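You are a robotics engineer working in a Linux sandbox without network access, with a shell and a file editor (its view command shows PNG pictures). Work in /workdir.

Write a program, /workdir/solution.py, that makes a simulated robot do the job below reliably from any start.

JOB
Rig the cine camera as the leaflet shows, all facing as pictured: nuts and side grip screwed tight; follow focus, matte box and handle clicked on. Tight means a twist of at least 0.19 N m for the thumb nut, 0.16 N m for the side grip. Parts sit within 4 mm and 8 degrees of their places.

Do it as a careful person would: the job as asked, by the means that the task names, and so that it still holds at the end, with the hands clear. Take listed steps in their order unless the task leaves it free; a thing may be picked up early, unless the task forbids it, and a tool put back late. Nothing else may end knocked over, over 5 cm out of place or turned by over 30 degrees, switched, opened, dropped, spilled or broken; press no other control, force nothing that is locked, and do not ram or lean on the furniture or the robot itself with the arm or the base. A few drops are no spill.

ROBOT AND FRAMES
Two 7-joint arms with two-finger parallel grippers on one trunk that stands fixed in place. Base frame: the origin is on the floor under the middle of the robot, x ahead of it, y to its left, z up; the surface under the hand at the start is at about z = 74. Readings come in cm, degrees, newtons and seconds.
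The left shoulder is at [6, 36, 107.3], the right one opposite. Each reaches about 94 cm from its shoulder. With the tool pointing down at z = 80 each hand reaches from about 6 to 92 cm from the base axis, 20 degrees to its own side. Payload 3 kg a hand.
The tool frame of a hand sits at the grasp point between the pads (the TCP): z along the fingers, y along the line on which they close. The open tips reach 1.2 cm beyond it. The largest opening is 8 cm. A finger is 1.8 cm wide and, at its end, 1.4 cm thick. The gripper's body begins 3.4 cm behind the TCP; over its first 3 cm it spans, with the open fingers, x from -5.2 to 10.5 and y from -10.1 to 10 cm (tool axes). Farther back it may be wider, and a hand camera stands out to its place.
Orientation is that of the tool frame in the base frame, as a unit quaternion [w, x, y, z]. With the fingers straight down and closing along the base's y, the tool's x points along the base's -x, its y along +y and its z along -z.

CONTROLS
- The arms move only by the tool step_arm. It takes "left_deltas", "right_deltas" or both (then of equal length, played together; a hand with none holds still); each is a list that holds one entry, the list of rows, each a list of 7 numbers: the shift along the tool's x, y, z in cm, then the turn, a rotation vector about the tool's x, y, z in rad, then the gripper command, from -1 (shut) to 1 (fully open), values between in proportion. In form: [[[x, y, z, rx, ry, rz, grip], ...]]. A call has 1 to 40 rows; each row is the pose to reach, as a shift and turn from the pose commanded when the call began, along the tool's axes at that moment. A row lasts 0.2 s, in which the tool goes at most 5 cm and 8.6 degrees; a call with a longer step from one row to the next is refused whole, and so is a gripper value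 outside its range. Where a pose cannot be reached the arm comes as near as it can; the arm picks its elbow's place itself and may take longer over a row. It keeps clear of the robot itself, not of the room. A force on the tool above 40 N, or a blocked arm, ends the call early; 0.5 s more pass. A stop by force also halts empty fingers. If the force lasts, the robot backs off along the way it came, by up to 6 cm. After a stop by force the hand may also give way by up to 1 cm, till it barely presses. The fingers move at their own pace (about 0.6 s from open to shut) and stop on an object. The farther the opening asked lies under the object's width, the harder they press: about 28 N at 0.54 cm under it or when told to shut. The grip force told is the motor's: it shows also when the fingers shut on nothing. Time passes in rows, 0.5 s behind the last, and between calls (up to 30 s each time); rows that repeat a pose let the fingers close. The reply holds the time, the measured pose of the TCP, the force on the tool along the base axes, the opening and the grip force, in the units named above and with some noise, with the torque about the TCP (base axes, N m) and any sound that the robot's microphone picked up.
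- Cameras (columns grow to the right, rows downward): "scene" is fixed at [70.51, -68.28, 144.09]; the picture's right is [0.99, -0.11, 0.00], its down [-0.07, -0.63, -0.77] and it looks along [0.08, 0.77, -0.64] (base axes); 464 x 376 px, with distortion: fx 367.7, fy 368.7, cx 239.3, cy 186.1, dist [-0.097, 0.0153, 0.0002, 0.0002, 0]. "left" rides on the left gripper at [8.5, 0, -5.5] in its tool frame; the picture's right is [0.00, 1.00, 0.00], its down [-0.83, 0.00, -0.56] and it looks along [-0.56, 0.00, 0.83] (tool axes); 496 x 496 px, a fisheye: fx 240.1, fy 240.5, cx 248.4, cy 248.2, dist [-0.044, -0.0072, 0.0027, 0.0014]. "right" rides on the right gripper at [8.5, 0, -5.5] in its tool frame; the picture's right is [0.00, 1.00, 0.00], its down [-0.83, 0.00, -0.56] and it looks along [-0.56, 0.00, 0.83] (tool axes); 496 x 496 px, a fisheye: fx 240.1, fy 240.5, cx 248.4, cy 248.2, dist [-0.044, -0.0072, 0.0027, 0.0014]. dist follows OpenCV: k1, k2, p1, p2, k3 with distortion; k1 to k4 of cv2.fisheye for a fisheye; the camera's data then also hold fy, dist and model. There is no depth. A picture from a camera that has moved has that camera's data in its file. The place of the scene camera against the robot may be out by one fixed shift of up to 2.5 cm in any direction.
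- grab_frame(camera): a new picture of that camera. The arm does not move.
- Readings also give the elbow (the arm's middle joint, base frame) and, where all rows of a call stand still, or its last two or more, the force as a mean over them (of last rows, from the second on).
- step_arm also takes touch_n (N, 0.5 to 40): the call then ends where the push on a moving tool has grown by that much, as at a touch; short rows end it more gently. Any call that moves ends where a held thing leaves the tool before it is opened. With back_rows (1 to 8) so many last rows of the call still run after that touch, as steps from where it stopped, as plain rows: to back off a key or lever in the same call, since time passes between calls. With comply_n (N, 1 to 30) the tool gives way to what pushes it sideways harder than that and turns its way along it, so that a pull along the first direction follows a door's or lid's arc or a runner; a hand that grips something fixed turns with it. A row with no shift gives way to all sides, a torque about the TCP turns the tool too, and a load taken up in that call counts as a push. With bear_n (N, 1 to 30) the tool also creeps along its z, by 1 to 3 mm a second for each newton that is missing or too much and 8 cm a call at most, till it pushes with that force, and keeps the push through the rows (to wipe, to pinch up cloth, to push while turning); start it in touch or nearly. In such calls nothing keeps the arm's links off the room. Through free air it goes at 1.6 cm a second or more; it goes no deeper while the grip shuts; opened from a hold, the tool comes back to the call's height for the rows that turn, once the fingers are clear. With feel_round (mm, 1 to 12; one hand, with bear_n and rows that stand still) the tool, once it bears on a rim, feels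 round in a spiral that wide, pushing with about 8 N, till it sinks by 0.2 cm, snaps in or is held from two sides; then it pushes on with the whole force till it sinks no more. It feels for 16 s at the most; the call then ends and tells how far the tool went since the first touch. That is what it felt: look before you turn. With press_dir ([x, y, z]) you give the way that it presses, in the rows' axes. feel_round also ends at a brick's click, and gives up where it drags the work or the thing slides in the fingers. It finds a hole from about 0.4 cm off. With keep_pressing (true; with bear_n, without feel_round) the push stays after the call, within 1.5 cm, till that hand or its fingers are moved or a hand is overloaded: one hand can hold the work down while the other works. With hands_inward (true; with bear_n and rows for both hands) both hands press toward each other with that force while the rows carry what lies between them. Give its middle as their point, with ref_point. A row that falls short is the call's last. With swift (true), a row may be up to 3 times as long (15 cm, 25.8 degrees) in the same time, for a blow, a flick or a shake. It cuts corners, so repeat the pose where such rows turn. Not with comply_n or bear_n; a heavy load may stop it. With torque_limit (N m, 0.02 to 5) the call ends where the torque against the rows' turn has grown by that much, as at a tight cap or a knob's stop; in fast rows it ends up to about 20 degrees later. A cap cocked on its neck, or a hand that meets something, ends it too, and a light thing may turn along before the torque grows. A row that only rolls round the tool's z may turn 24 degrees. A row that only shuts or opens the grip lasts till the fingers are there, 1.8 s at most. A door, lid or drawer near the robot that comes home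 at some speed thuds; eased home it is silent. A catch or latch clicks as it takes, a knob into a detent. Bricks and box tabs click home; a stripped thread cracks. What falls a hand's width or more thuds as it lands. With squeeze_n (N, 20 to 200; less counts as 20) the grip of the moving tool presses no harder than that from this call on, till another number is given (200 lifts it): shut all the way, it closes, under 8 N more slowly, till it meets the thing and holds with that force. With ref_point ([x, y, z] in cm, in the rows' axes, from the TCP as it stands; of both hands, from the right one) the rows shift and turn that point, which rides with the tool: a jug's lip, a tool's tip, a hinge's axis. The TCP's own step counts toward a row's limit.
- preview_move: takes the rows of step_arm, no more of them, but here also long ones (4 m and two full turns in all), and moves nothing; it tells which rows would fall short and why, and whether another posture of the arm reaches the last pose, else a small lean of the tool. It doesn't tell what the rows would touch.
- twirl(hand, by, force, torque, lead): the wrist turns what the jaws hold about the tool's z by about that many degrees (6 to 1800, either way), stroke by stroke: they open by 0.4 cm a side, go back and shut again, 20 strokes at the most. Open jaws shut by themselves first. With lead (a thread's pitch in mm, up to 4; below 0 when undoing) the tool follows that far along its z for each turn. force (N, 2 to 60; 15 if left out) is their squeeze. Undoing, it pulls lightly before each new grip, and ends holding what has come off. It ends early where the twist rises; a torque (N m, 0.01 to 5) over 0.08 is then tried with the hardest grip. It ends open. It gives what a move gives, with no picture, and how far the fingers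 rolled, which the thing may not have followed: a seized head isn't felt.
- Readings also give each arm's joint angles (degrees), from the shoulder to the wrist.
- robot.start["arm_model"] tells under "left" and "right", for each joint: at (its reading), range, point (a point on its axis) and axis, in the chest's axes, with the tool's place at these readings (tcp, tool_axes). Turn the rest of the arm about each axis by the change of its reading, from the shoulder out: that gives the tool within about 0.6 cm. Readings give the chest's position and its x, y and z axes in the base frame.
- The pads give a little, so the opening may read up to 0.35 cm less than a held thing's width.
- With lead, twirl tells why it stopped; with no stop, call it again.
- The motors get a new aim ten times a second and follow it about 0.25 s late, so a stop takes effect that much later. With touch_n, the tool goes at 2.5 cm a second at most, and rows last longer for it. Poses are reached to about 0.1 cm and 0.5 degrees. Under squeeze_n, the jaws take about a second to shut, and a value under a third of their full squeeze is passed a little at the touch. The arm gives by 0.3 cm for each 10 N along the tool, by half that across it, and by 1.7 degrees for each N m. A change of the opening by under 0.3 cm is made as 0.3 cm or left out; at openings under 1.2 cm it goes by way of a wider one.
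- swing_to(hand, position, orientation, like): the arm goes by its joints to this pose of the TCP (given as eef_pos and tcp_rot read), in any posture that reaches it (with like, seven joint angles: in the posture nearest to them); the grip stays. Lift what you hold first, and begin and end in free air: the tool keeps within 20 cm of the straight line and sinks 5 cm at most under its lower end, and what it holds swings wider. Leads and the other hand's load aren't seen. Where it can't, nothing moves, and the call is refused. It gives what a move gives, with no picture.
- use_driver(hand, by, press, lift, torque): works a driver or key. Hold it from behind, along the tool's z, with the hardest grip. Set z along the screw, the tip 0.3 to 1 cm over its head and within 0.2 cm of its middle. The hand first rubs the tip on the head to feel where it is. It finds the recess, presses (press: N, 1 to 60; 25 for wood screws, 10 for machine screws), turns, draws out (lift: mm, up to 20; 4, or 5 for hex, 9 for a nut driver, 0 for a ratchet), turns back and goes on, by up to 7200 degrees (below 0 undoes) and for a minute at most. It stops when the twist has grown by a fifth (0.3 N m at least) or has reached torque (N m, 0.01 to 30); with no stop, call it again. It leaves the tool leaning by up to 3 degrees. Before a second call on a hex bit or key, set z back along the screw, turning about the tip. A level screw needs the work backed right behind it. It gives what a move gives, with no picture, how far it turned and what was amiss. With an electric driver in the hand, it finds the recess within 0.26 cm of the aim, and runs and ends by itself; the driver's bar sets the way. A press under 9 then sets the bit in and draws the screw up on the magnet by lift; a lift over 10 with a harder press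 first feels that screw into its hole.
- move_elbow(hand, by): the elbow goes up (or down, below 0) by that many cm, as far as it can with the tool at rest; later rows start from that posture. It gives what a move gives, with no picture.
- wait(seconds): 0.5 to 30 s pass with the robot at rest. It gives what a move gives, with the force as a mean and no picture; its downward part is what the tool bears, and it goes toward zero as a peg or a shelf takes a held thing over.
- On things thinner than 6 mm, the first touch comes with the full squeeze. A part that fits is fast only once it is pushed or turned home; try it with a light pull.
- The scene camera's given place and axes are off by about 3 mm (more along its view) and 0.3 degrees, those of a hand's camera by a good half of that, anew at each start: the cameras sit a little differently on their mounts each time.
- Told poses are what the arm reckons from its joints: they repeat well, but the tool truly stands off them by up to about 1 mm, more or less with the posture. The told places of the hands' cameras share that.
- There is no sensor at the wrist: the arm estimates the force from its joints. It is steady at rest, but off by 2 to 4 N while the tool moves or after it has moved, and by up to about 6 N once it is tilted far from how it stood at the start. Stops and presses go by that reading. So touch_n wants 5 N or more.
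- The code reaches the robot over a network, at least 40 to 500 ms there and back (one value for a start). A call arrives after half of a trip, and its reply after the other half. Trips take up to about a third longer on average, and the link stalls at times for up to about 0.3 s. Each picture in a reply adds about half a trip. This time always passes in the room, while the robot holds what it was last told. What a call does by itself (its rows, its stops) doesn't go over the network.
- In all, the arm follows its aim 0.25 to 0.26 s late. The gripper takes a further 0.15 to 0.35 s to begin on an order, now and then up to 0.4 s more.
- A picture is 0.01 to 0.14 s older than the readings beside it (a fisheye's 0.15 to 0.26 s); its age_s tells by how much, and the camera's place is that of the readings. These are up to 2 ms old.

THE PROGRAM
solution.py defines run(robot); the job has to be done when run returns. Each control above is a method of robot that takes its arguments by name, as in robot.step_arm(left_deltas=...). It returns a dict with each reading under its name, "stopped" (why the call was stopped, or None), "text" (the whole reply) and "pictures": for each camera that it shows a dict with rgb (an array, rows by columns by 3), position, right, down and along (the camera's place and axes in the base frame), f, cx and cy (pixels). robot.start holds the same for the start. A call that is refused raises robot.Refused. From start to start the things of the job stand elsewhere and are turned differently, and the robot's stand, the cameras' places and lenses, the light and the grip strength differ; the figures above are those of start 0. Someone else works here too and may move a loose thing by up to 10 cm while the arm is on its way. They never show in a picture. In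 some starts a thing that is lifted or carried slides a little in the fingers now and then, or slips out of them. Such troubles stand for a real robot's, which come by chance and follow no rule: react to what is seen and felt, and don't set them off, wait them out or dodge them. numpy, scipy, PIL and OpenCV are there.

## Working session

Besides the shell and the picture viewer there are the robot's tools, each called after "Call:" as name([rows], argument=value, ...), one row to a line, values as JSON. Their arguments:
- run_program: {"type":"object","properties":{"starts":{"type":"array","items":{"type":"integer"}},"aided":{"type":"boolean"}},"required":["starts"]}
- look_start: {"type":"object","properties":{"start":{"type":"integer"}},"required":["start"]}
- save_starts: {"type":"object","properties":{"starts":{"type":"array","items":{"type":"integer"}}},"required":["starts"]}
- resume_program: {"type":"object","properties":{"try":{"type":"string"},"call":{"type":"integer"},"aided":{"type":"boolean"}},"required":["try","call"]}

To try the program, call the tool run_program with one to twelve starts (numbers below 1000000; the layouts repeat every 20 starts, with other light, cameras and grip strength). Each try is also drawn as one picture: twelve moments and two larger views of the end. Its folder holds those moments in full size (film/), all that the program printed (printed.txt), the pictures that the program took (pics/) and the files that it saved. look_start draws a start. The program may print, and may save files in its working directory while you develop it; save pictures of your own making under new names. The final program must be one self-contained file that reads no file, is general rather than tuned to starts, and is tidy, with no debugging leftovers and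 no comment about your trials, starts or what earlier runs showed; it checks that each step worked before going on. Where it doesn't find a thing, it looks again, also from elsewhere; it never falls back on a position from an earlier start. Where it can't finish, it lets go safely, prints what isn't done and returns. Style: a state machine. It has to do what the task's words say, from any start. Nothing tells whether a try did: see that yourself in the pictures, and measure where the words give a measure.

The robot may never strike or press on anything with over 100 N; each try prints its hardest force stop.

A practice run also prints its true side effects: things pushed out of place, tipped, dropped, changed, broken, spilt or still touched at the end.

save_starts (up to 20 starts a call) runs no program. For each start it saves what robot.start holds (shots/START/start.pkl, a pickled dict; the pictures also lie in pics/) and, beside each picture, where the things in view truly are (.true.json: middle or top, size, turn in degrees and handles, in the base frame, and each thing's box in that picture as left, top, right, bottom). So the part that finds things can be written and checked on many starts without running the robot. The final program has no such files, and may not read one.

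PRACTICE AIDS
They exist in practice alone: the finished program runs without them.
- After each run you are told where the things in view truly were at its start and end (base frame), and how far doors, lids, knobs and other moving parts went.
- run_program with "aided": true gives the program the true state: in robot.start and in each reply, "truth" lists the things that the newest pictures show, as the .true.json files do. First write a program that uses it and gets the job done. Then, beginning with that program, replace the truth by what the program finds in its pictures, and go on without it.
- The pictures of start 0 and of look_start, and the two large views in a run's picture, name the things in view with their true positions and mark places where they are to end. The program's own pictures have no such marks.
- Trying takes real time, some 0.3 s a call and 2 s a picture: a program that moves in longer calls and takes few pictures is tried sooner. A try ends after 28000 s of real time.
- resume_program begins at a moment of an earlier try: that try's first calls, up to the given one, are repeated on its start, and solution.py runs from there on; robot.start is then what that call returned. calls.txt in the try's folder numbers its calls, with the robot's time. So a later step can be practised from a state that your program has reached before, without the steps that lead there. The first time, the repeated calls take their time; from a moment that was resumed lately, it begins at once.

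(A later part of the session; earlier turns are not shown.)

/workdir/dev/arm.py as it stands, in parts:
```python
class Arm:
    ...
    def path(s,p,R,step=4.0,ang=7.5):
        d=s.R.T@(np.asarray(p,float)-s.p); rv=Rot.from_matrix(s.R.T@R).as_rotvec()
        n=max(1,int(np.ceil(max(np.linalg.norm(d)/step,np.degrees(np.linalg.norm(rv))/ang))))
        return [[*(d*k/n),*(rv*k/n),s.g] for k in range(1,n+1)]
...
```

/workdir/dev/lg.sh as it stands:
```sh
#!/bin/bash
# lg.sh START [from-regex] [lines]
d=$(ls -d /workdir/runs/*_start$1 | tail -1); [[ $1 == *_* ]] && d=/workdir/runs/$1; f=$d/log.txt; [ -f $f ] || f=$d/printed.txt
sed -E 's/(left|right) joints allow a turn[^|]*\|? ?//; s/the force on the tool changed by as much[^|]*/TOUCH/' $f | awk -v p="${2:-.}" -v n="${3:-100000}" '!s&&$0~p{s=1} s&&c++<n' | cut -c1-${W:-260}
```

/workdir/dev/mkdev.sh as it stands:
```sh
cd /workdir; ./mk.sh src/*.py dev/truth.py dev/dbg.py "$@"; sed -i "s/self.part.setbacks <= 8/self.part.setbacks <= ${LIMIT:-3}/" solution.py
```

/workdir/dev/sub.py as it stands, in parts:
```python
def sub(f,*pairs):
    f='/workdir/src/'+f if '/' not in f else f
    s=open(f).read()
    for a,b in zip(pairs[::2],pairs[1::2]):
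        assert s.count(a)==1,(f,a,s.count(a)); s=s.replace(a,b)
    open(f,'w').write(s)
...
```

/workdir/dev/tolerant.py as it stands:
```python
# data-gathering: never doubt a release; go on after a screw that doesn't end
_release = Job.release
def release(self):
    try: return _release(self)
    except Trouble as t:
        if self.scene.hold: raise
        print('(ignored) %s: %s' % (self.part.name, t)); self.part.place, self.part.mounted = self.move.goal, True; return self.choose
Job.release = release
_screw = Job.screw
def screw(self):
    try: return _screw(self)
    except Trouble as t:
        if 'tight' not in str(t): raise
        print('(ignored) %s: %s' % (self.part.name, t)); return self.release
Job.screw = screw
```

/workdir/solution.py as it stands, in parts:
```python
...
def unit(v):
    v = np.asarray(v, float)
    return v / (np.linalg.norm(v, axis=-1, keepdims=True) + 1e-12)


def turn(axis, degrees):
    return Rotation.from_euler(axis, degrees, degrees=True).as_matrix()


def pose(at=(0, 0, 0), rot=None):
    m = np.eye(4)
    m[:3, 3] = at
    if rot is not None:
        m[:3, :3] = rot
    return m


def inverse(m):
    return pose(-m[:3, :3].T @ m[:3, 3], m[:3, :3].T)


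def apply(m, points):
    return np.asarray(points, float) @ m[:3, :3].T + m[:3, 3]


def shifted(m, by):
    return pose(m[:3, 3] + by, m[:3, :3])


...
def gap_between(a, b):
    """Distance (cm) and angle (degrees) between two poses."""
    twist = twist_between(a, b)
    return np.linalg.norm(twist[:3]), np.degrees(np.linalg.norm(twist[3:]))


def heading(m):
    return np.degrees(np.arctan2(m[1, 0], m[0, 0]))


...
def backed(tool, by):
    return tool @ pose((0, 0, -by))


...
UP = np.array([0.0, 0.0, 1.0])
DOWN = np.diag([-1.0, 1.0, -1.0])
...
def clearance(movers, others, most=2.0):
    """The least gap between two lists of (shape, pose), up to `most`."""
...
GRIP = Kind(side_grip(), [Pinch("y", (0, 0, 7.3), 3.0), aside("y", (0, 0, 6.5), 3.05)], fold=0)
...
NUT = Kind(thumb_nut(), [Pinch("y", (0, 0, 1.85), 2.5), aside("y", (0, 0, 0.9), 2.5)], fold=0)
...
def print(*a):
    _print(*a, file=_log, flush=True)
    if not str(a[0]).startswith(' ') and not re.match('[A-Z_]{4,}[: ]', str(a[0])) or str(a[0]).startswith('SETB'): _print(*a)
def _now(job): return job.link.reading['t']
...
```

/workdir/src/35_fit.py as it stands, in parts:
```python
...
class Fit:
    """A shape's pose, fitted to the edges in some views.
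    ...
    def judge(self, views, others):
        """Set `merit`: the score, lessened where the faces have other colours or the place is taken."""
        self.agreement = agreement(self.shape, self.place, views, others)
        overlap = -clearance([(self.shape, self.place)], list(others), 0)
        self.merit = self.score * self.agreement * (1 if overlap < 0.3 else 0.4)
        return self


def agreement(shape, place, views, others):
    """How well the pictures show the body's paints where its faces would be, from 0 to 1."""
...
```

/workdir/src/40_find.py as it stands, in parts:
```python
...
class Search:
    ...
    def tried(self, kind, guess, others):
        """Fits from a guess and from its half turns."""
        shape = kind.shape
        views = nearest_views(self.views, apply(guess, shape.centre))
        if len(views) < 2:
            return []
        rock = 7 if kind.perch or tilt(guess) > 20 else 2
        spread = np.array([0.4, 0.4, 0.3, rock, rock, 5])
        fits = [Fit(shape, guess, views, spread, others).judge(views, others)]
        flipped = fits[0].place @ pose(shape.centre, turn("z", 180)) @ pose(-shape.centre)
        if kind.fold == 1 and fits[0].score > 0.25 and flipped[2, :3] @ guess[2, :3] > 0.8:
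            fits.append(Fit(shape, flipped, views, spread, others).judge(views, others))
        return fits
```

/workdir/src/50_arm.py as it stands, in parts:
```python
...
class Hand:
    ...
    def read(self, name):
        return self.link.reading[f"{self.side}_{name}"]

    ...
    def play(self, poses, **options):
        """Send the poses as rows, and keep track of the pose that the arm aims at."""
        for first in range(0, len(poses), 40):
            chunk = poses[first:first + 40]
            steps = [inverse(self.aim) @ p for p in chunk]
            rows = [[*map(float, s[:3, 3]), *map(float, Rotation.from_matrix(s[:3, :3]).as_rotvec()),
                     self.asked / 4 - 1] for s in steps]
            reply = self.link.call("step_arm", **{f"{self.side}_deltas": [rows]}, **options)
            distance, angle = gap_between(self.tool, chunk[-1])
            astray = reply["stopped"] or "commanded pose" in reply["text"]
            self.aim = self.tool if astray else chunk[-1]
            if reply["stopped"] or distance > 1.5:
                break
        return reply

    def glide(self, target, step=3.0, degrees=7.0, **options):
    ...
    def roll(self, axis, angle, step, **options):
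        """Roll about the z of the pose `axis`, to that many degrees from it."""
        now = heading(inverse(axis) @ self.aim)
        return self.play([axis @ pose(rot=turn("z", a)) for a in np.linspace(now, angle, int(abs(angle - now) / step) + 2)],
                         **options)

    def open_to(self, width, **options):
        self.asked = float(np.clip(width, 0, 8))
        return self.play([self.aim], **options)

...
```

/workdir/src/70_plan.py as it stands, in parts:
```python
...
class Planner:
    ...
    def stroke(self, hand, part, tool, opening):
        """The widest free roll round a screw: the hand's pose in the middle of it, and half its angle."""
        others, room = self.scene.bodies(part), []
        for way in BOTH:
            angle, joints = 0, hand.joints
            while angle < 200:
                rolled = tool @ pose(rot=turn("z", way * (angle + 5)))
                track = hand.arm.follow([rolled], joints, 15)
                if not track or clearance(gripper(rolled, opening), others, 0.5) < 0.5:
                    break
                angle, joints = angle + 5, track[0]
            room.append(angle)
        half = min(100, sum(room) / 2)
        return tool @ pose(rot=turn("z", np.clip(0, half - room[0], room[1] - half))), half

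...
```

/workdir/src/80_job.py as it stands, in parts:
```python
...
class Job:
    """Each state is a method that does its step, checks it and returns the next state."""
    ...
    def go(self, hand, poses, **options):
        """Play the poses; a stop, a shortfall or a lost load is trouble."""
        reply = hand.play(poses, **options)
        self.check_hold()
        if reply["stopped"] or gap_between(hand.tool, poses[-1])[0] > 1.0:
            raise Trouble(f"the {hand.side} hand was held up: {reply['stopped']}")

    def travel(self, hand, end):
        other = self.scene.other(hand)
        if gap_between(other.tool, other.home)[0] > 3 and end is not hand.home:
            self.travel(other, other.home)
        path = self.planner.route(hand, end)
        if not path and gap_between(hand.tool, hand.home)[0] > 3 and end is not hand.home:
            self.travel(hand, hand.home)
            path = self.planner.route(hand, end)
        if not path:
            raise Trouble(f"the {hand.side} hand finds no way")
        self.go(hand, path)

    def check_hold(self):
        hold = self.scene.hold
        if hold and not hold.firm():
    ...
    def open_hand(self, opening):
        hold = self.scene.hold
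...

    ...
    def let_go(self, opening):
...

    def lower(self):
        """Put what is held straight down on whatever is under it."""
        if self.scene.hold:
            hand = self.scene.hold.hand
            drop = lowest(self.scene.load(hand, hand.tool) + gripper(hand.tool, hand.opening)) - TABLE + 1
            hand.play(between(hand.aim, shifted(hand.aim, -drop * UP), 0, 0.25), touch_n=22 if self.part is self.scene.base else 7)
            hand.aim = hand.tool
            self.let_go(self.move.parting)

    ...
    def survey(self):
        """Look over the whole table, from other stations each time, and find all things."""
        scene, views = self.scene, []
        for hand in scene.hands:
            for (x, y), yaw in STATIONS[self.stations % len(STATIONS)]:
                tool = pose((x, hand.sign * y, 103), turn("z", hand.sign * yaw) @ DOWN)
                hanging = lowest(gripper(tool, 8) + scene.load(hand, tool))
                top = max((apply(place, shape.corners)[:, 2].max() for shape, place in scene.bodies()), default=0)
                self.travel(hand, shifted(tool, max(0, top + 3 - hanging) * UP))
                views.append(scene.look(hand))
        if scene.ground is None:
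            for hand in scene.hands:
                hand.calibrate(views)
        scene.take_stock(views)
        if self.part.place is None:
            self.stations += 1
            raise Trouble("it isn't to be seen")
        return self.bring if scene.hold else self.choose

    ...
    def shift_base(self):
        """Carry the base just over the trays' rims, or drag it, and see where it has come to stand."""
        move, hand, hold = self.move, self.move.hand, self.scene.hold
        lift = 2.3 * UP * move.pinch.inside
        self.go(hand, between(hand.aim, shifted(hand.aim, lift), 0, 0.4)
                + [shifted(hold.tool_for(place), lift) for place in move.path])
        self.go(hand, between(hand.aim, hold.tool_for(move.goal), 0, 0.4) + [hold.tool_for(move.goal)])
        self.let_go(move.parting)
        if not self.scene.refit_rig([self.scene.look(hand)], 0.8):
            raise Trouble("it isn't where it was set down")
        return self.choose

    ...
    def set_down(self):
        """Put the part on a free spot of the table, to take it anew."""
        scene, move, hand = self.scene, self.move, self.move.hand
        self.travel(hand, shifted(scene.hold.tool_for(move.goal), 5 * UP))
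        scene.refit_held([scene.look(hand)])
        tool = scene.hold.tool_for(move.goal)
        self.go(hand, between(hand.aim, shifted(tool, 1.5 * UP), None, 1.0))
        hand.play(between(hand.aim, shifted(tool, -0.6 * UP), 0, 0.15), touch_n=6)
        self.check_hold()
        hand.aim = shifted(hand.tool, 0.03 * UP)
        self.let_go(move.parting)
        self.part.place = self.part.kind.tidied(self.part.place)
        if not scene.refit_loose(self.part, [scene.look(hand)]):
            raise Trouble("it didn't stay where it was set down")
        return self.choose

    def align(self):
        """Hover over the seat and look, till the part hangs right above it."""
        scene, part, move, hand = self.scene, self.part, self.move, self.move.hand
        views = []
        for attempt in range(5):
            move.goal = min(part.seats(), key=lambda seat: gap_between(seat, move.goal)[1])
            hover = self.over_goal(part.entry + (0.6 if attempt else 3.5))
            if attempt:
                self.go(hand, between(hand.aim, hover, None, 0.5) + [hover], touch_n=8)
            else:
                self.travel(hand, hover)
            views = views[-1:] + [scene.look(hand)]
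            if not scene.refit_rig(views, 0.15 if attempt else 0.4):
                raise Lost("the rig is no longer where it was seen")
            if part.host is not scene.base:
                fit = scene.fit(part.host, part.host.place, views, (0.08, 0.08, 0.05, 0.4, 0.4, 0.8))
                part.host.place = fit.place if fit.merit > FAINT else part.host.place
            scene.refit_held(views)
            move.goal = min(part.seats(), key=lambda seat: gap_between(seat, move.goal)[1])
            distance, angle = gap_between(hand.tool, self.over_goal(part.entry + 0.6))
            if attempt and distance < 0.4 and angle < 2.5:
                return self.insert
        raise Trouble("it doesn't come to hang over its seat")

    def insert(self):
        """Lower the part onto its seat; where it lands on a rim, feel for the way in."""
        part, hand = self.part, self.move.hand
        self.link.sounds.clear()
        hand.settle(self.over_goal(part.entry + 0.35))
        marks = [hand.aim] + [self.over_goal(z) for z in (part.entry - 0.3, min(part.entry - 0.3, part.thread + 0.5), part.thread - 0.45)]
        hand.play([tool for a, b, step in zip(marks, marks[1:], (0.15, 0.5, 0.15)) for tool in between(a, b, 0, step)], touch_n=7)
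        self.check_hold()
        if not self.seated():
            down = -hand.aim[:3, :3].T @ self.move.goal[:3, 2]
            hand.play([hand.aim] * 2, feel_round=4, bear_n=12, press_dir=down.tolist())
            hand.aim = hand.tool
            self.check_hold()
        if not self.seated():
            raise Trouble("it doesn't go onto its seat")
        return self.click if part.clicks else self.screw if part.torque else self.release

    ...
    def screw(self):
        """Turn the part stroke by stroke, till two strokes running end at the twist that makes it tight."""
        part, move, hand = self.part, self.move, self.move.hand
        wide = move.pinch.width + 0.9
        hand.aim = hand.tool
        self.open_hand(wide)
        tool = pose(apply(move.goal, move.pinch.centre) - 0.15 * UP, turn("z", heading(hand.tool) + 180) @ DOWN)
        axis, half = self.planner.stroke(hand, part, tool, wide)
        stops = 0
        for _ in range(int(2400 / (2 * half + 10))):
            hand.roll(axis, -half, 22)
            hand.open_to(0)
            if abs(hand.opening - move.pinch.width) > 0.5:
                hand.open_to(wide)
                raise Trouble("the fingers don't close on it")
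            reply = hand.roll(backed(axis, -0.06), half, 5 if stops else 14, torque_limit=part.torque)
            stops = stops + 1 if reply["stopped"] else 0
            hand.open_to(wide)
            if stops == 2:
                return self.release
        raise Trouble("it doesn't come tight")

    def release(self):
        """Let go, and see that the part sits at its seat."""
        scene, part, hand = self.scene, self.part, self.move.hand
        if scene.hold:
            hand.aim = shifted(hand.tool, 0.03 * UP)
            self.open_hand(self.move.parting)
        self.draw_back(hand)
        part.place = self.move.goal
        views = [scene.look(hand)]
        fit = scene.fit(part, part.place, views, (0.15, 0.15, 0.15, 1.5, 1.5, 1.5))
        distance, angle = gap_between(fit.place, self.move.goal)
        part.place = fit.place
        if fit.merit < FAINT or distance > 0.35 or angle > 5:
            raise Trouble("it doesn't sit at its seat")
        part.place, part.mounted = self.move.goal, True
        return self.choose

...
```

```bash
cd /workdir && W=330 bash dev/lg.sh 26 'APPROACH: side grip' 70; cat dev/truth.py | head -30; cat dev/sub.py
```

```text
APPROACH: side grip t150 cpu31
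   #63 t152 r n1  -> [42.0, -47.01, 106.03] w4.99 F[0, 0, 2] Tz0.01 yaw180 
   #64 t156 l n15  -> [42.01, 46.94, 106.04] w2.28 F[1, -1, 0] Tz0.10 yaw-180 
   #65 t160 r n14  -> [58.3, -17.72, 88.65] w4.99 F[0, -1, 1] Tz-0.03 yaw180 
   #66 view 17 right
     fit side grip 0.67*0.93 moved [0.02, -0.01, -0.06] [-0.1, 0.0, 0.1] ERR [-0.02, 0.05, -0.06] yaw 0.0 tilt 0.1/0.0
GRASP: side grip t160 cpu31
   #67 t161 r n1  -> [58.36, -17.74, 87.7] w4.99 F[1, -1, 1] Tz0.01 yaw180 
   #68 t164 r n15 {'touch_n': 7} -> [58.37, -17.72, 81.68] w4.99 F[1, -1, 1] Tz0.00 yaw180 
   #69 t166 r n1  -> [58.37, -17.72, 81.69] w2.74 F[1, -1, 2] Tz0.01 yaw180 
   #70 t168 r n4  -> [58.34, -17.75, 84.09] w2.74 F[1, -1, 1] Tz-0.10 yaw180 
ALIGN: side grip t168 cpu31
   #71 t172 r n16  -> [48.17, -4.73, 87.02] w2.74 F[0, 1, 2] Tz-0.07 yaw180 
   #72 view 18 right
     refit_rig rod base 0.60*0.78 moved [-0.02, -0.02, 0.05] [-0.0, 0.1, -0.2] ERR [-0.06, 0.01, 0.01] yaw -0.4 tilt 0.1/0.0
     refit_held side grip 0.70 0.71 moved [-0.02, -0.0, 0.02] [-0.3, 0.2, -0.0] ERR [-0.02, 0.06, -0.01] yaw 0.0 tilt 0.4/0.0
   #73 t174 r n7 {'touch_n': 8} -> [48.15, -4.77, 84.17] w2.74 F[0, -1, 1] Tz-0.07 yaw180 
   #74 view 19 right
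     refit_rig rod base 0.62*0.80 moved [0.01, -0.0, 0.01] [-0.0, 0.0, 0.1] ERR [-0.05, 0.01, 0.02] yaw -0.4 tilt 0.1/0.0
     refit_held side grip 0.71 0.71 moved [-0.01, -0.01, 0.0] [-0.1, 0.1, -0.0] ERR [-0.03, 0.03, -0.06] yaw 0.0 tilt 0.2/0.0
INSERT: side grip t174 cpu31
   #75 t176 r n2  -> [48.14, -4.76, 83.96] w2.74 F[0, 0, 1] Tz0.00 yaw180 
   #76 t179 r n12 {'touch_n': 7} -> [48.17, -4.74, 82.82] w2.74 F[3, 0, 1] Tz0.03 yaw180 stopped in row 11 (right hand): TOUCH
     height 0.49
SCREW: side grip t179 cpu31
   #77 t180 r n1  -> [48.17, -4.74, 82.82] w3.94 F[2, -1, 2] Tz0.03 yaw180 
   #78 t182 r n7  -> [48.16, -4.83, 82.11] w3.94 F[0, -1, 2] Tz-0.09 yaw-55 
   #79 t183 r n1  -> [48.19, -4.8, 82.17] w2.78 F[1, 0, 2] Tz0.02 yaw-55 
   #80 t186 r n10 {'torque_limit': 0.3} -> [48.09, -4.74, 82.14] w2.78 F[-2, 3, 2] Tz-0.22 yaw180 
   #81 t187 r n1  -> [48.16, -4.81, 82.11] w3.89 F[0, 0, 2] Tz0.03 yaw179 
   #82 t189 r n7  -> [48.15, -4.84, 82.18] w3.89 F[0, -1, 2] Tz0.06 yaw-55 
   #83 t191 r n1  -> [48.18, -4.8, 82.18] w2.78 F[2, 0, 2] Tz0.00 yaw-55 
   #84 t193 r n10 {'torque_limit': 0.3} -> [48.06, -4.75, 82.13] w2.78 F[0, 2, 2] Tz0.18 yaw179 
   #85 t194 r n1  -> [48.16, -4.83, 82.12] w3.89 F[0, 0, 2] Tz0.06 yaw180 
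   #86 t196 r n7  -> [48.19, -4.8, 82.16] w3.89 F[0, -1, 2] Tz-0.10 yaw-55 
   #87 t198 r n1  -> [48.16, -4.79, 82.11] w2.78 F[1, -1, 1] Tz0.00 yaw-56 
   #88 t200 r n10 {'torque_limit': 0.3} -> [48.09, -4.74, 82.09] w2.78 F[-2, 2, 3] Tz0.04 yaw179 
   #89 t202 r n1  -> [48.17, -4.81, 82.08] w3.89 F[1, -1, 2] Tz0.13 yaw180 
   #90 t204 r n7  -> [48.12, -4.78, 82.2] w3.89 F[1, 0, 2] Tz-0.08 yaw-55 
   #91 t205 r n1  -> [48.17, -4.79, 82.21] w2.76 F[2, -1, 2] Tz-0.01 yaw-55 
   #92 t208 r n10 {'torque_limit': 0.3} -> [48.07, -4.73, 82.16] w2.76 F[-1, 0, 4] Tz0.00 yaw179 
   #93 t209 r n1  -> [48.15, -4.85, 82.11] w3.86 F[1, -1, 1] Tz-0.09 yaw180 
   #94 t211 r n7  -> [48.15, -4.75, 82.11] w3.86 F[0, 0, 2] Tz-0.05 yaw-55 
   #95 t212 r n1  -> [48.18, -4.76, 82.22] w2.78 F[1, -1, 1] Tz-0.04 yaw-55 
   #96 t215 r n10 {'torque_limit': 0.3} -> [48.1, -4.75, 82.18] w2.78 F[-1, 0, 5] Tz0.03 yaw180 
   #97 t216 r n1  -> [48.09, -4.75, 82.17] w3.89 F[2, -1, 1] Tz0.08 yaw179 
   #98 t218 r n7  -> [48.15, -4.81, 82.15] w3.89 F[1, 0, 2] Tz-0.05 yaw-55 
   #99 t220 r n1  -> [48.19, -4.84, 82.16] w2.78 F[1, 1, 3] Tz-0.08 yaw-55 
   #100 t222 r n10 {'torque_limit': 0.3} -> [48.01, -4.75, 82.12] w2.78 F[-1, 2, 2] Tz-0.04 yaw179 
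   #101 t224 r n1  -> [48.15, -4.88, 82.11] w3.89 F[2, -1, 2] Tz-0.09 yaw180 
   #102 t226 r n7  -> [48.11, -4.82, 82.17] w3.89 F[-1, -1, 2] Tz-0.08 yaw-55 
   #103 t227 r n1  -> [48.16, -4.83, 82.16] w2.76 F[1, 0, 1] Tz0.03 yaw-56 
   #104 t230 r n10 {'torque_limit': 0.3} -> [48.03, -4.76, 82.15] w2.76 F[-2, 2, 2] Tz-0.06 yaw180 
   #105 t231 r n1  -> [48.12, -4.84, 82.14] w3.86 F[0, -2, 3] Tz-0.03 yaw179 
   #106 t233 r n7  -> [48.13, -4.87, 82.14] w3.86 F[0, 0, 2] Tz-0.13 yaw-55 
   #107 t234 r n1  -> [48.14, -4.8, 82.14] w2.76 F[1, 1, 2] Tz-0.04 yaw-55 
   #108 t237 r n10 {'torque_limit': 0.3} -> [48.06, -4.75, 82.09] w2.76 F[-3, 3, 2] Tz0.01 yaw179 
   #109 t238 r n1  -> [48.15, -4.83, 82.07] w3.86 F[0, 1, 2] Tz-0.04 yaw179 
   #110 t240 r n7  -> [48.13, -4.76, 82.18] w3.86 F[0, 1, 2] Tz-0.16 yaw-55 
   #111 t242 r n1  -> [48.15, -4.81, 82.16] w2.76 F[1, 1, 2] Tz-0.14 yaw-55 
   #112 t245 r n10 {'torque_limit': 0.3} -> [48.05, -4.76, 82.13] w2.76 F[-2, 3, 2] Tz-0.06 yaw180 
   #113 t247 r n1  -> [48.13, -4.84, 82.11] w3.86 F[1, 0, 2] Tz-0.08 yaw179 
   #114 t249 r n7  -> [48.1, -4.77, 82.17] w3.86 F[0, -1, 2] Tz-0.07 yaw-55 
   #115 t250 r n1  -> [48.17, -4.82, 82.16] w2.76 F[2, 0, 1] Tz-0.10 yaw-55 
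   #116 t254 r n10 {'torque_limit': 0.3} -> [48.02, -4.74, 82.08] w2.76 F[-2, 1, 1] Tz0.00 yaw179 
   #117 t255 r n1  -> [48.13, -4.86, 82.1] w3.86 F[1, 0, 1] Tz-0.01 yaw180 
   #118 t257 r n7  -> [48.14, -4.81, 82.19] w3.86 F[0, -1, 1] Tz-0.11 yaw-55 
   #119 t258 r n1  -> [48.16, -4.83, 82.19] w2.76 F[0, 0, 0] Tz-0.03 yaw-55 
   #120 t261 r n10 {'torque_limit': 0.3} -> [48.02, -4.76, 82.12] w2.76 F[-3, 2, 1] Tz-0.07 yaw180 
   #121 t262 r n1  -> [48.02, -4.76, 82.12] w3.84 F[0, -1, 0] Tz-0.05 yaw179 
# dev only: poses from the practice truth
TRUE_NAMES={'rod base':'base','cine camera':'camera','orange filter frame':'orange','teal filter frame':'teal','brick battery':'battery','top plate':'plate','cage post':'post','camera microphone':'mic','field monitor':'monitor','follow focus':'focus','matte box':'matte','thumb nut':'nut','side grip':'grip','top handle':'handle'}
TRUE_CENTRE={'base':(0.15,-1.8,6.5),'camera':(-2.68,-0.03,3.5),'orange':(0,0,5.2),'teal':(0,0,5.2),'battery':(0,0,3.6),'plate':(0,0,0.9),'post':(0,0,3.6),'mic':(-0.15,0,2.0),'monitor':(0,0,3.6),'focus':(0,-1.6,2.63),'matte':(0.05,0,5.3),'nut':(0,0,0.75),'grip':(0,0,4.4),'handle':(-2.93,0,3.0)}
def true_poses(things):
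    out=[]
    for t in things:
        k=TRUE_NAMES.get(t['name'])
        if k: out.append((k,pose(t['centre'],turn('z',t['yaw']))@pose(-np.array(TRUE_CENTRE[k])),t['tilt']))
    return out
def sub(f,*pairs):
    f='/workdir/src/'+f if '/' not in f else f
    s=open(f).read()
    for a,b in zip(pairs[::2],pairs[1::2]):
        assert s.count(a)==1,(f,a,s.count(a)); s=s.replace(a,b)
    open(f,'w').write(s)
def cut(f,a,b,new):
    f='/workdir/src/'+f if '/' not in f else f
    s=open(f).read(); assert s.count(a)==1,(a,s.count(a)); i=s.index(a); j=s.index(b,i) if b else len(s)
    open(f,'w').write(s[:i]+new+s[j:])
```

```bash
cd /workdir && grep -l -i "twirl\|rolled" runs/*/log.txt runs/*/printed.txt runs/*/calls.txt 2>/dev/null | head -20; grep -h "lead" runs/019_start2[12]/log.txt | sed -E 's/(left|right) joints allow a turn[^|]*\|? ?//' | cut -c1-420 | head -50
```

```text
runs/020_start21/log.txt
runs/020_start22/log.txt
runs/020_start24/log.txt
runs/020_start39/log.txt
runs/014_start14/printed.txt
runs/015_start14/printed.txt
runs/014_start14/calls.txt
runs/015_start14/calls.txt
runs/016_start14/calls.txt
runs/017_start14/calls.txt
runs/020_start21/calls.txt
runs/020_start22/calls.txt
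runs/020_start24/calls.txt
runs/020_start39/calls.txtgrep: runs/019_start2[12]/log.txt: No such file or directory
```

```bash
cd /workdir && grep -h "lead\|SCREW" runs/020_start2[12]/log.txt | sed -E 's/(left|right) joints allow a turn[^|]*\|? ?//' | cut -c1-400 | head -50; grep -h -i "roll" runs/01[45]_start14/printed.txt | cut -c1-400 | tail -22
```

```text
SCREW: side grip t165 cpu21
   #76 t216 r n0 {'hand': 'right', 'by': 720, 'force': 20, 'torque': 0.3, 'lead': 1.5} -> [46.08, -18.15, 84.43] w4.11 F[0, 0, 0] fingers rolled: 720.0 | strokes: 5
   #77 t268 r n0 {'hand': 'right', 'by': 720, 'force': 20, 'torque': 0.3, 'lead': 1.5} -> [46.13, -18.19, 84.33] w4.11 F[0, 1, 1] fingers rolled: 720.0 | strokes: 5
   #78 t314 r n0 {'hand': 'right', 'by': 720, 'force': 20, 'torque': 0.3, 'lead': 1.5} -> [46.17, -18.24, 85.07] w0.00 F[0, 1, 1] stops so far: 1, the hardest at 40 N | stopped: the force on the tool passed its limit at 40 N (the readings are from after the stop); the commanded pose is now the measured one | fingers rolled: 392.0 | strokes: 3
   #79 t316 r n0 {'hand': 'right', 'by': 720, 'force': 20, 'torque': 0.3, 'lead': 1.5} -> [46.16, -18.24, 85.07] w0.00 F[0, 1, 0] stops so far: 1, the hardest at 40 N | fingers rolled: 0.0 | strokes: 0 | stopped: the jaws are shut, and hold nothing
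   #80 t319 r n0 {'hand': 'right', 'by': 720, 'force': 20, 'torque': 0.3, 'lead': 1.5} -> [46.16, -18.24, 85.07] w0.00 F[0, 1, 0] stops so far: 1, the hardest at 40 N | fingers rolled: 0.0 | strokes: 0 | stopped: the jaws are shut, and hold nothing
   #81 t321 r n0 {'hand': 'right', 'by': 720, 'force': 20, 'torque': 0.3, 'lead': 1.5} -> [46.17, -18.24, 85.07] w0.00 F[0, 1, 0] stops so far: 1, the hardest at 40 N | fingers rolled: 0.0 | strokes: 0 | stopped: the jaws are shut, and hold nothing
   #82 t323 r n0 {'hand': 'right', 'by': 720, 'force': 20, 'torque': 0.3, 'lead': 1.5} -> [46.17, -18.24, 85.07] w0.00 F[0, 1, 0] stops so far: 1, the hardest at 40 N | fingers rolled: 0.0 | strokes: 0 | stopped: the jaws are shut, and hold nothing
   #83 t325 r n0 {'hand': 'right', 'by': 720, 'force': 20, 'torque': 0.3, 'lead': 1.5} -> [46.17, -18.24, 85.07] w0.00 F[0, 1, 0] stops so far: 1, the hardest at 40 N | fingers rolled: 0.0 | strokes: 0 | stopped: the jaws are shut, and hold nothing
SCREW: side grip t212 cpu37
   #93 t262 r n0 {'hand': 'right', 'by': 720, 'force': 20, 'torque': 0.3, 'lead': 1.5} -> [46.77, -11.87, 84.13] w4.15 F[2, 1, 0] fingers rolled: 720.0 | strokes: 5
   #94 t321 r n0 {'hand': 'right', 'by': 720, 'force': 20, 'torque': 0.3, 'lead': 1.5} -> [46.75, -11.89, 84.01] w4.12 F[1, -1, 0] fingers rolled: 680.0 | strokes: 6 | stopped: it turns too hard, or the strokes slip, at about 0.27 N m
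   #95 t352 r n0 {'hand': 'right', 'by': 720, 'force': 20, 'torque': 0.3, 'lead': 1.5} -> [46.76, -11.87, 84.21] w4.10 F[0, 0, 0] fingers rolled: 156.0 | strokes: 4 | stopped: the twist at the wrist rose to the torque asked for
twirl 90 yaw 120 > 30 dt 7.3 [ 46.31 -16.36  82.31] F [ 0.  -0.6  0.1] T [0.08, -0.18, 0.08] w 4.38 0.0  ['fingers rolled: 90.0', 'strokes: 2']
twirl 130 yaw 121 > 350 dt 8.4 [ 46.41 -16.33  82.31] F [-1.2 -2.2  0.5] T [0.27, -0.17, 0.09] w 4.38 0.2  ['fingers rolled: 130.0', 'strokes: 2']
twirl 170 yaw 120 > 3 dt 18.1 [ 46.34 -16.13  82.17] F [-0.9 -1.4 -0.2] T [0.1, -0.18, 0.12] w 4.38 0.1  ['fingers rolled: 170.0', 'strokes: 3']
twirl 300 yaw 121 > 337 dt 39.0 [ 47.3  -15.96  82.19] F [ 0.1 -0.9  0.2] T [0.17, 0.02, 0.09] w 4.37 0.0  ['fingers rolled: 300.0', 'strokes: 6']
twirl yaw 120 > 10 dt 7.3 [ 46.29 -16.33  82.31] F [ 0.3 -0.8  0. ] T [0.09, -0.13, 0.07] w 4.38 0.0  ['fingers rolled: 110.0', 'strokes: 2']
twirl yaw 119 > 8 dt 8.1 [ 46.36 -16.28  82.33] F [-0.7 -1.   0.4] T [0.09, -0.19, 0.04] w 4.38 0.0  ['fingers rolled: 110.0', 'strokes: 2']
twirl yaw 119 > 8 dt 8.1 [ 46.37 -16.28  82.32] F [-0.3 -1.7  1. ] T [0.2, -0.13, 0.01] w 4.38 0.0  ['fingers rolled: 110.0', 'strokes: 2']
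twirl yaw 118 > 8 dt 8.2 [ 46.29 -16.31  82.31] F [ 0.1 -1.1  0.7] T [0.05, -0.08, 0.04] w 4.28 0.0  ['fingers rolled: 110.0', 'strokes: 2']
twirl yaw 118 > 8 dt 8.1 [ 46.4  -16.27  82.27] F [-0.3 -1.7  0.3] T [0.2, -0.17, 0.21] w 4.28 0.0  ['fingers rolled: 110.0', 'strokes: 2']
twirl yaw 118 > 8 dt 8.1 [ 46.31 -16.28  82.26] F [ 0.4 -1.7  0.8] T [0.18, -0.09, 0.17] w 4.27 0.2  ['fingers rolled: 110.0', 'strokes: 2']
twirl yaw 118 > 8 dt 7.8 [ 46.24 -16.3   82.25] F [ 0.  -1.1  1.1] T [0.28, -0.14, 0.13] w 4.27 0.0  ['fingers rolled: 110.0', 'strokes: 2']
twirl yaw 118 > 8 dt 8.1 [ 46.31 -16.3   82.22] F [-0.5 -1.3  1.6] T [0.23, -0.16, 0.14] w 4.27 0.1  ['fingers rolled: 110.0', 'strokes: 2']
twirl yaw 118 > 348 dt 17.5 [ 46.42 -16.27  82.29] F [-1.  -2.9  1.7] T [0.37, -0.15, 0.05] w 4.27 0.2 the twist at the wrist rose to the torque asked for ['fingers rolled: 77.0', 'strokes: 3', 'stopped: the twist at the wrist rose to the torque asked for']
dict_keys(['stopped', 'text', 't', 'left_eef_pos', 'left_tcp_rot', 'left_wrist_force', 'left_mean force', 'left_ft_torque', 'left_grip_width', 'left_gripper_force', 'left_joint angles', 'left_elbow', 'right_eef_pos', 'right_tcp_rot', 'right_wrist_force', 'right_mean force', 'right_ft_torque', 'right_grip_width', 'right_gripper_force', 'right_joint angles', 'right_elbow', 'chest position', 'chest a
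```

```bash
cd /workdir && for s in 26 31; do W=250 bash dev/lg.sh $s 'SCREW: side grip' 400 | awk '/RELEASE: side/{f=1} {a[NR]=$0} f&&!p{for(i=NR-9;i<NR;i++)print a[i]; p=1} f&&/refit_rig/{print; exit}'; done; sed -n 1,40p runs/021_start26/printed.txt | cut -c1-300; ls runs/021_start26 | grep -v view
```

```text
   #121 t262 r n1  -> [48.02, -4.76, 82.12] w3.84 F[0, -1, 0] Tz-0.05 yaw179 
   #122 t264 r n7  -> [48.15, -4.81, 82.19] w3.84 F[1, 0, 2] Tz-0.10 yaw-55 
   #123 t266 r n1  -> [48.16, -4.81, 82.19] w2.74 F[1, 0, 2] Tz-0.10 yaw-55 
   #124 t268 r n10 {'torque_limit': 0.3} -> [48.08, -4.84, 82.19] w2.76 F[-1, 2, 2] Tz-0.25 yaw-107 stopped in row 6 (right hand): the torque grew by the amount asked; the commanded pose is now the measured one
   #125 t270 r n1  -> [48.08, -4.84, 82.19] w3.84 F[0, 1, 1] Tz-0.02 yaw-107 
   #126 t271 r n4  -> [48.16, -4.73, 82.17] w3.84 F[2, 0, 2] Tz-0.05 yaw-55 
   #127 t273 r n1  -> [48.15, -4.77, 82.16] w2.76 F[0, -1, 2] Tz-0.02 yaw-55 
   #128 t274 r n27 {'torque_limit': 0.3} -> [48.15, -4.79, 82.18] w2.76 F[-1, 0, 2] Tz-0.31 yaw-61 stopped in row 4 (right hand): the torque grew by the amount asked; the commanded pose is now the measured one
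   #129 t275 r n1  -> [48.16, -4.79, 82.18] w3.84 F[0, -2, 2] Tz-0.06 yaw-61 
     refit_rig rod base 0.56*0.72 moved [-0.06, 0.01, -0.09] [-0.0, -0.1, -0.1] ERR [-0.02, 0.02, -0.08] yaw -0.5 tilt 0.0/0.0
   #122 t273 r n1  -> [46.77, -16.81, 82.09] w3.96 F[-1, 0, 1] Tz-0.02 yaw180 
   #123 t275 r n7  -> [46.8, -16.79, 82.1] w3.96 F[-1, -1, 1] Tz-0.10 yaw-55 
   #124 t277 r n1  -> [46.76, -16.79, 82.1] w2.75 F[-2, -1, 2] Tz-0.12 yaw-55 
   #125 t279 r n10 {'torque_limit': 0.3} -> [46.71, -16.73, 82.08] w2.75 F[-1, -2, 0] Tz-0.11 yaw-117 stopped in row 7 (right hand): the torque grew by the amount asked; the commanded pose is now the measured one
   #126 t280 r n1  -> [46.7, -16.73, 82.08] w3.85 F[0, -1, 0] Tz-0.04 yaw-117 
   #127 t281 r n4  -> [46.7, -16.78, 82.1] w3.85 F[0, 0, 0] Tz-0.24 yaw-55 
   #128 t283 r n1  -> [46.71, -16.77, 82.11] w2.75 F[1, 0, 1] Tz-0.20 yaw-55 
   #129 t284 r n27 {'torque_limit': 0.3} -> [46.71, -16.77, 82.11] w2.75 F[-1, 0, 1] Tz-0.20 yaw-59 stopped in row 4 (right hand): the torque grew by the amount asked; the commanded pose is now the measured one
   #130 t285 r n1  -> [46.71, -16.77, 82.11] w3.94 F[-2, -1, 2] Tz-0.06 yaw-58 
     refit_rig rod base 0.57*0.77 moved [-0.07, -0.04, -0.06] [-0.0, -0.1, -0.1] ERR [-0.02, 0.01, -0.07] yaw -0.3 tilt 0.0/0.0
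thumb nut: it is no longer where it was seen
(ignored) thumb nut: it doesn't come tight
(ignored) thumb nut: it doesn't come tight
(ignored) top handle: it doesn't sit at its seat
The camera is rigged.
SETBACKS {'thumb nut': 1} t 1106 cpu 49 views 82
calls.txt
film
film.png
log.txt
pics
printed.txt
solution.py
```

```bash
cd /workdir && cat > /tmp/e1.py <<'EOF'
import sys; sys.path.insert(0,'dev')
from sub import *
sub('50_arm.py','''            distance, angle = gap_between(self.tool, chunk[-1])
            astray = reply["stopped"] or "commanded pose" in reply["text"]
            self.aim = self.tool if astray else chunk[-1]
            if reply["stopped"] or distance > 1.5:
                break
        return reply
''','''            if "on the row's line" in reply["text"]:
                way = unit((chunk[-1] - self.aim)[:3, 3])
                row = min(chunk, key=lambda p: gap_between(p, self.tool)[0])
                self.aim = shifted(row, way * (way @ (self.tool - row)[:3, 3]))
            else:
                self.aim = self.tool if reply["stopped"] or "commanded pose" in reply["text"] else chunk[-1]
            if reply["stopped"] or gap_between(self.tool, chunk[-1])[0] > 1.5:
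                break
        return reply

    def trim(self):
        """At rest in free air: where the tool stands off its aim, reckon further moves from the tool."""
        distance, angle = gap_between(self.aim, self.tool)
        self.aim = pose((self.tool if distance > 0.12 else self.aim)[:3, 3], (self.tool if angle > 0.7 else self.aim)[:3, :3])
''')
sub('80_job.py','''        self.go(hand, path)

    def check_hold''','''        self.go(hand, path)
        hand.trim()

    def check_hold''',
'''            hand.aim = hand.tool
            self.let_go(self.move.parting)''','''            self.let_go(self.move.parting)''',
'''        hand.aim = shifted(hand.tool, 0.03 * UP)
        self.let_go(move.parting)''','''        self.let_go(move.parting)''',
'''press_dir=down.tolist())
            hand.aim = hand.tool
''','''press_dir=down.tolist())
''',
'''        hand.aim = hand.tool
        self.open_hand(wide)''','''        self.open_hand(wide)''',
'''            hand.aim = shifted(hand.tool, 0.03 * UP)
            self.open_hand(self.move.parting)''','''            self.open_hand(self.move.parting)''',
'''        for hand in scene.hands:
            hand.aim = hand.tool
''','',
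'''[hover], touch_n=8)
''','''[hover], touch_n=8)
                hand.trim()
''')
sub('35_fit.py','''        """Set `merit`: the score, lessened where the faces have other colours or the place is taken."""
        self.agreement = agreement(self.shape, self.place, views, others)
        overlap = -clearance([(self.shape, self.place)], list(others), 0)
        self.merit = self.score * self.agreement * (1 if overlap < 0.3 else 0.4)
''','''        """Set `merit`: the score, lessened where the faces have other colours."""
        self.agreement = agreement(self.shape, self.place, views, others)
        self.merit = self.score * self.agreement
''')
sub('40_find.py','''            fits.append(Fit(shape, flipped, views, spread, others).judge(views, others))
        return fits''','''            fits.append(Fit(shape, flipped, views, spread, others).judge(views, others))
        for fit in fits:
            fit.merit *= 1 if clearance([(shape, fit.place)], others, 0) > -0.3 else 0.4
        return fits''')
sub('70_plan.py','others, 0.5) < 0.5:\n                    break','others, 0.25) < 0.25:\n                    break')
EOF
python3 /tmp/e1.py
cat > dev/exp_screw.py <<'EOF'
def screw(self):
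    part, move, hand = self.part, self.move, self.move.hand
    print('SCREW: %s t%.0f' % (part.name, _now(self)))
    wide = move.pinch.width + 0.9
    self.open_hand(wide)
    tool = pose(apply(move.goal, move.pinch.centre) - 0.15 * UP, turn("z", heading(hand.tool) + 180) @ DOWN)
    axis, half = self.planner.stroke(hand, part, tool, wide)
    winding, turned = (1430 if part.kind is GRIP else 2190) - 60, 0
    while turned < winding:
        size = min(2 * half, winding - turned)
        hand.roll(axis, -half, 22); hand.open_to(0); hand.roll(backed(axis, -0.06), size - half, 16); hand.open_to(wide); turned += size
    at = half; out = []
    for k, size in enumerate([10] * 13 + [5, 5, 20, 20] + ([60] if part.kind is NUT else [])):
        if at + size > half: hand.roll(axis, -half, 22); at = -half
        hand.open_to(0); t0 = hand.twist
        at += size; turned += size; hand.roll(axis, at, 5); t1 = hand.twist; y1 = heading(inverse(axis) @ hand.tool) - at
        hand.play([hand.aim] * 3); t2 = hand.twist
        hand.open_to(wide); t3 = hand.twist; y3 = heading(inverse(axis) @ hand.tool) - at
        hand.play([hand.aim] * 3); t4 = hand.twist
        print('NUDGE %d: shut %+.2f wound %+.2f %+.2f open %+.2f %+.2f d %+.2f lag %.1f %.1f %s' % (turned, t0, t1, t2, t3, t4, t2 - t4, y1, y3, self.link.sounds))
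    return self.release
Job.screw = screw
EOF
bash dev/mkdev.sh dev/tolerant.py dev/exp_screw.py && python3 -c "import ast;ast.parse(open('solution.py').read())" && cat dev/mock.py | head -60
```

```text
from sv import *
import os
class Mock:
    class Refused(Exception): pass
    def __init__(s,start):
        s.start=start; s.r={k:v for k,v in start.items() if k!='pictures'}; lk=FakeLink(start); s.H={h:Hand(lk,h) for h in('left','right')}; s.aim={h:s.H[h].tool for h in s.H}; s.j={h:s.H[h].joints for h in s.H}; s.t=0
        s.r.update(stopped=None,text='heard: snap\nrose to the torque')
    def step_arm(s,left_deltas=None,right_deltas=None,**o):
        h='left' if left_deltas else 'right'; rows=(left_deltas or right_deltas)[0]; assert 1<=len(rows)<=40
        a=s.aim[h]; prev=a; s.t+=.8+.2*len(rows)
        for r in rows:
            T=a@pose(r[:3],Rotation.from_rotvec(r[3:6]).as_matrix()); d,g=gap_between(prev,T); assert d<=5 and g<=8.6 or d<1e-6 and g<24,(d,g); prev=T
            j=s.H[h].arm.solve(T,s.j[h]); assert j is not None and s.H[h].arm.slack(j)>0,('ik',np.round(T[:3,3]),j); s.j[h]=j
        s.r['stopped']='torque' if 'torque_limit' in o else None; s.aim[h]=T; q=Rotation.from_matrix(T[:3,:3]).as_quat(); w=(r[6]+1)*4; m=s.job.move
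        if m and m.hand.side==h and (w==0 or w==8 and m.pinch.inside): w=m.pinch.width
        s.r=dict(s.r); s.r.update({h+'_eef_pos':T[:3,3],h+'_tcp_rot':[q[3],*q[:3]],h+'_joint angles':np.degrees(s.j[h]),h+'_grip_width':w}); return s.r
    def twirl(s,**o): return s.r
def test(n,verbose):
    L=pickle.load(open(f'runs/018_start{n}/log.pkl','rb')); rb=Mock(L[0][1]); job=Job(rb); rb.job=job; sc=job.scene; cache=f'dev/stock{n}.pkl'
    if not os.path.exists(cache):
        vs,th=survey(n); sc.take_stock(vs); pickle.dump(([p.place for p in sc.parts],sc.ground.__dict__|{'grid':0,'rims':[T for _,T in sc.ground.rims]}),open(cache,'wb'))
    pl,g=pickle.load(open(cache,'rb')); sc.ground=Ground.__new__(Ground); sc.ground.__dict__.update(g); sc.ground.grid=Grid((20,-80),(115,80),.7); sc.ground.rims=[(TRAY_RIM,T) for T in g['rims']]
    for p,T in zip(sc.parts,pl): p.place=T
    if 'HOOK' in globals(): HOOK(job)
    sc.look=lambda h:None; sc.refit_rig=sc.refit_loose=sc.refit_held=lambda *a:True; sc.take_stock=lambda v:None
    class F: merit=1
    def fit(part,guess,*a): f=F(); f.place=guess; return f
    sc.fit=fit; plan=job.plan; out=[]
    def plan2():
        t0=time.time(); r=plan(); m=job.move; p=job.part
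        if m:
            B=sc.base.place; s='%s %s p%d %s lean %.0f/%.0f op %.1f/%.1f goal %s %.0f cam %.0f (%.1fs)'%(p.name,m.hand.side[0],p.kind.pinches.index(m.pinch),'mount' if m.mounts else 'MOVE',lean(p.place@m.grip),lean(m.goal@m.grip),m.opening,m.parting,np.round(m.goal[:3,3]),heading(m.goal),heading(inverse(B)@m.goal@m.grip),time.time()-t0)
            if m.path: s+=' from %s %.0f n%d inside %s'%(np.round(p.place[:2,3]),heading(p.place),len(m.path),m.pinch.inside)
            if verbose or not m.mounts or m.pinch.price or lean(p.place@m.grip)>3 or abs(wrap(heading(inverse(B)@m.goal@m.grip)-p.bearing))>20: print('  ',s,flush=True)
        return r
    job.plan=plan2; t0=time.time(); print('start',n); job.run(); print('   sim %.0f cpu %.0f'%(rb.t,time.time()-t0))
if __name__=='__main__':
    for a in sys.argv[1:]: test(int(a),len(sys.argv)==2)
```

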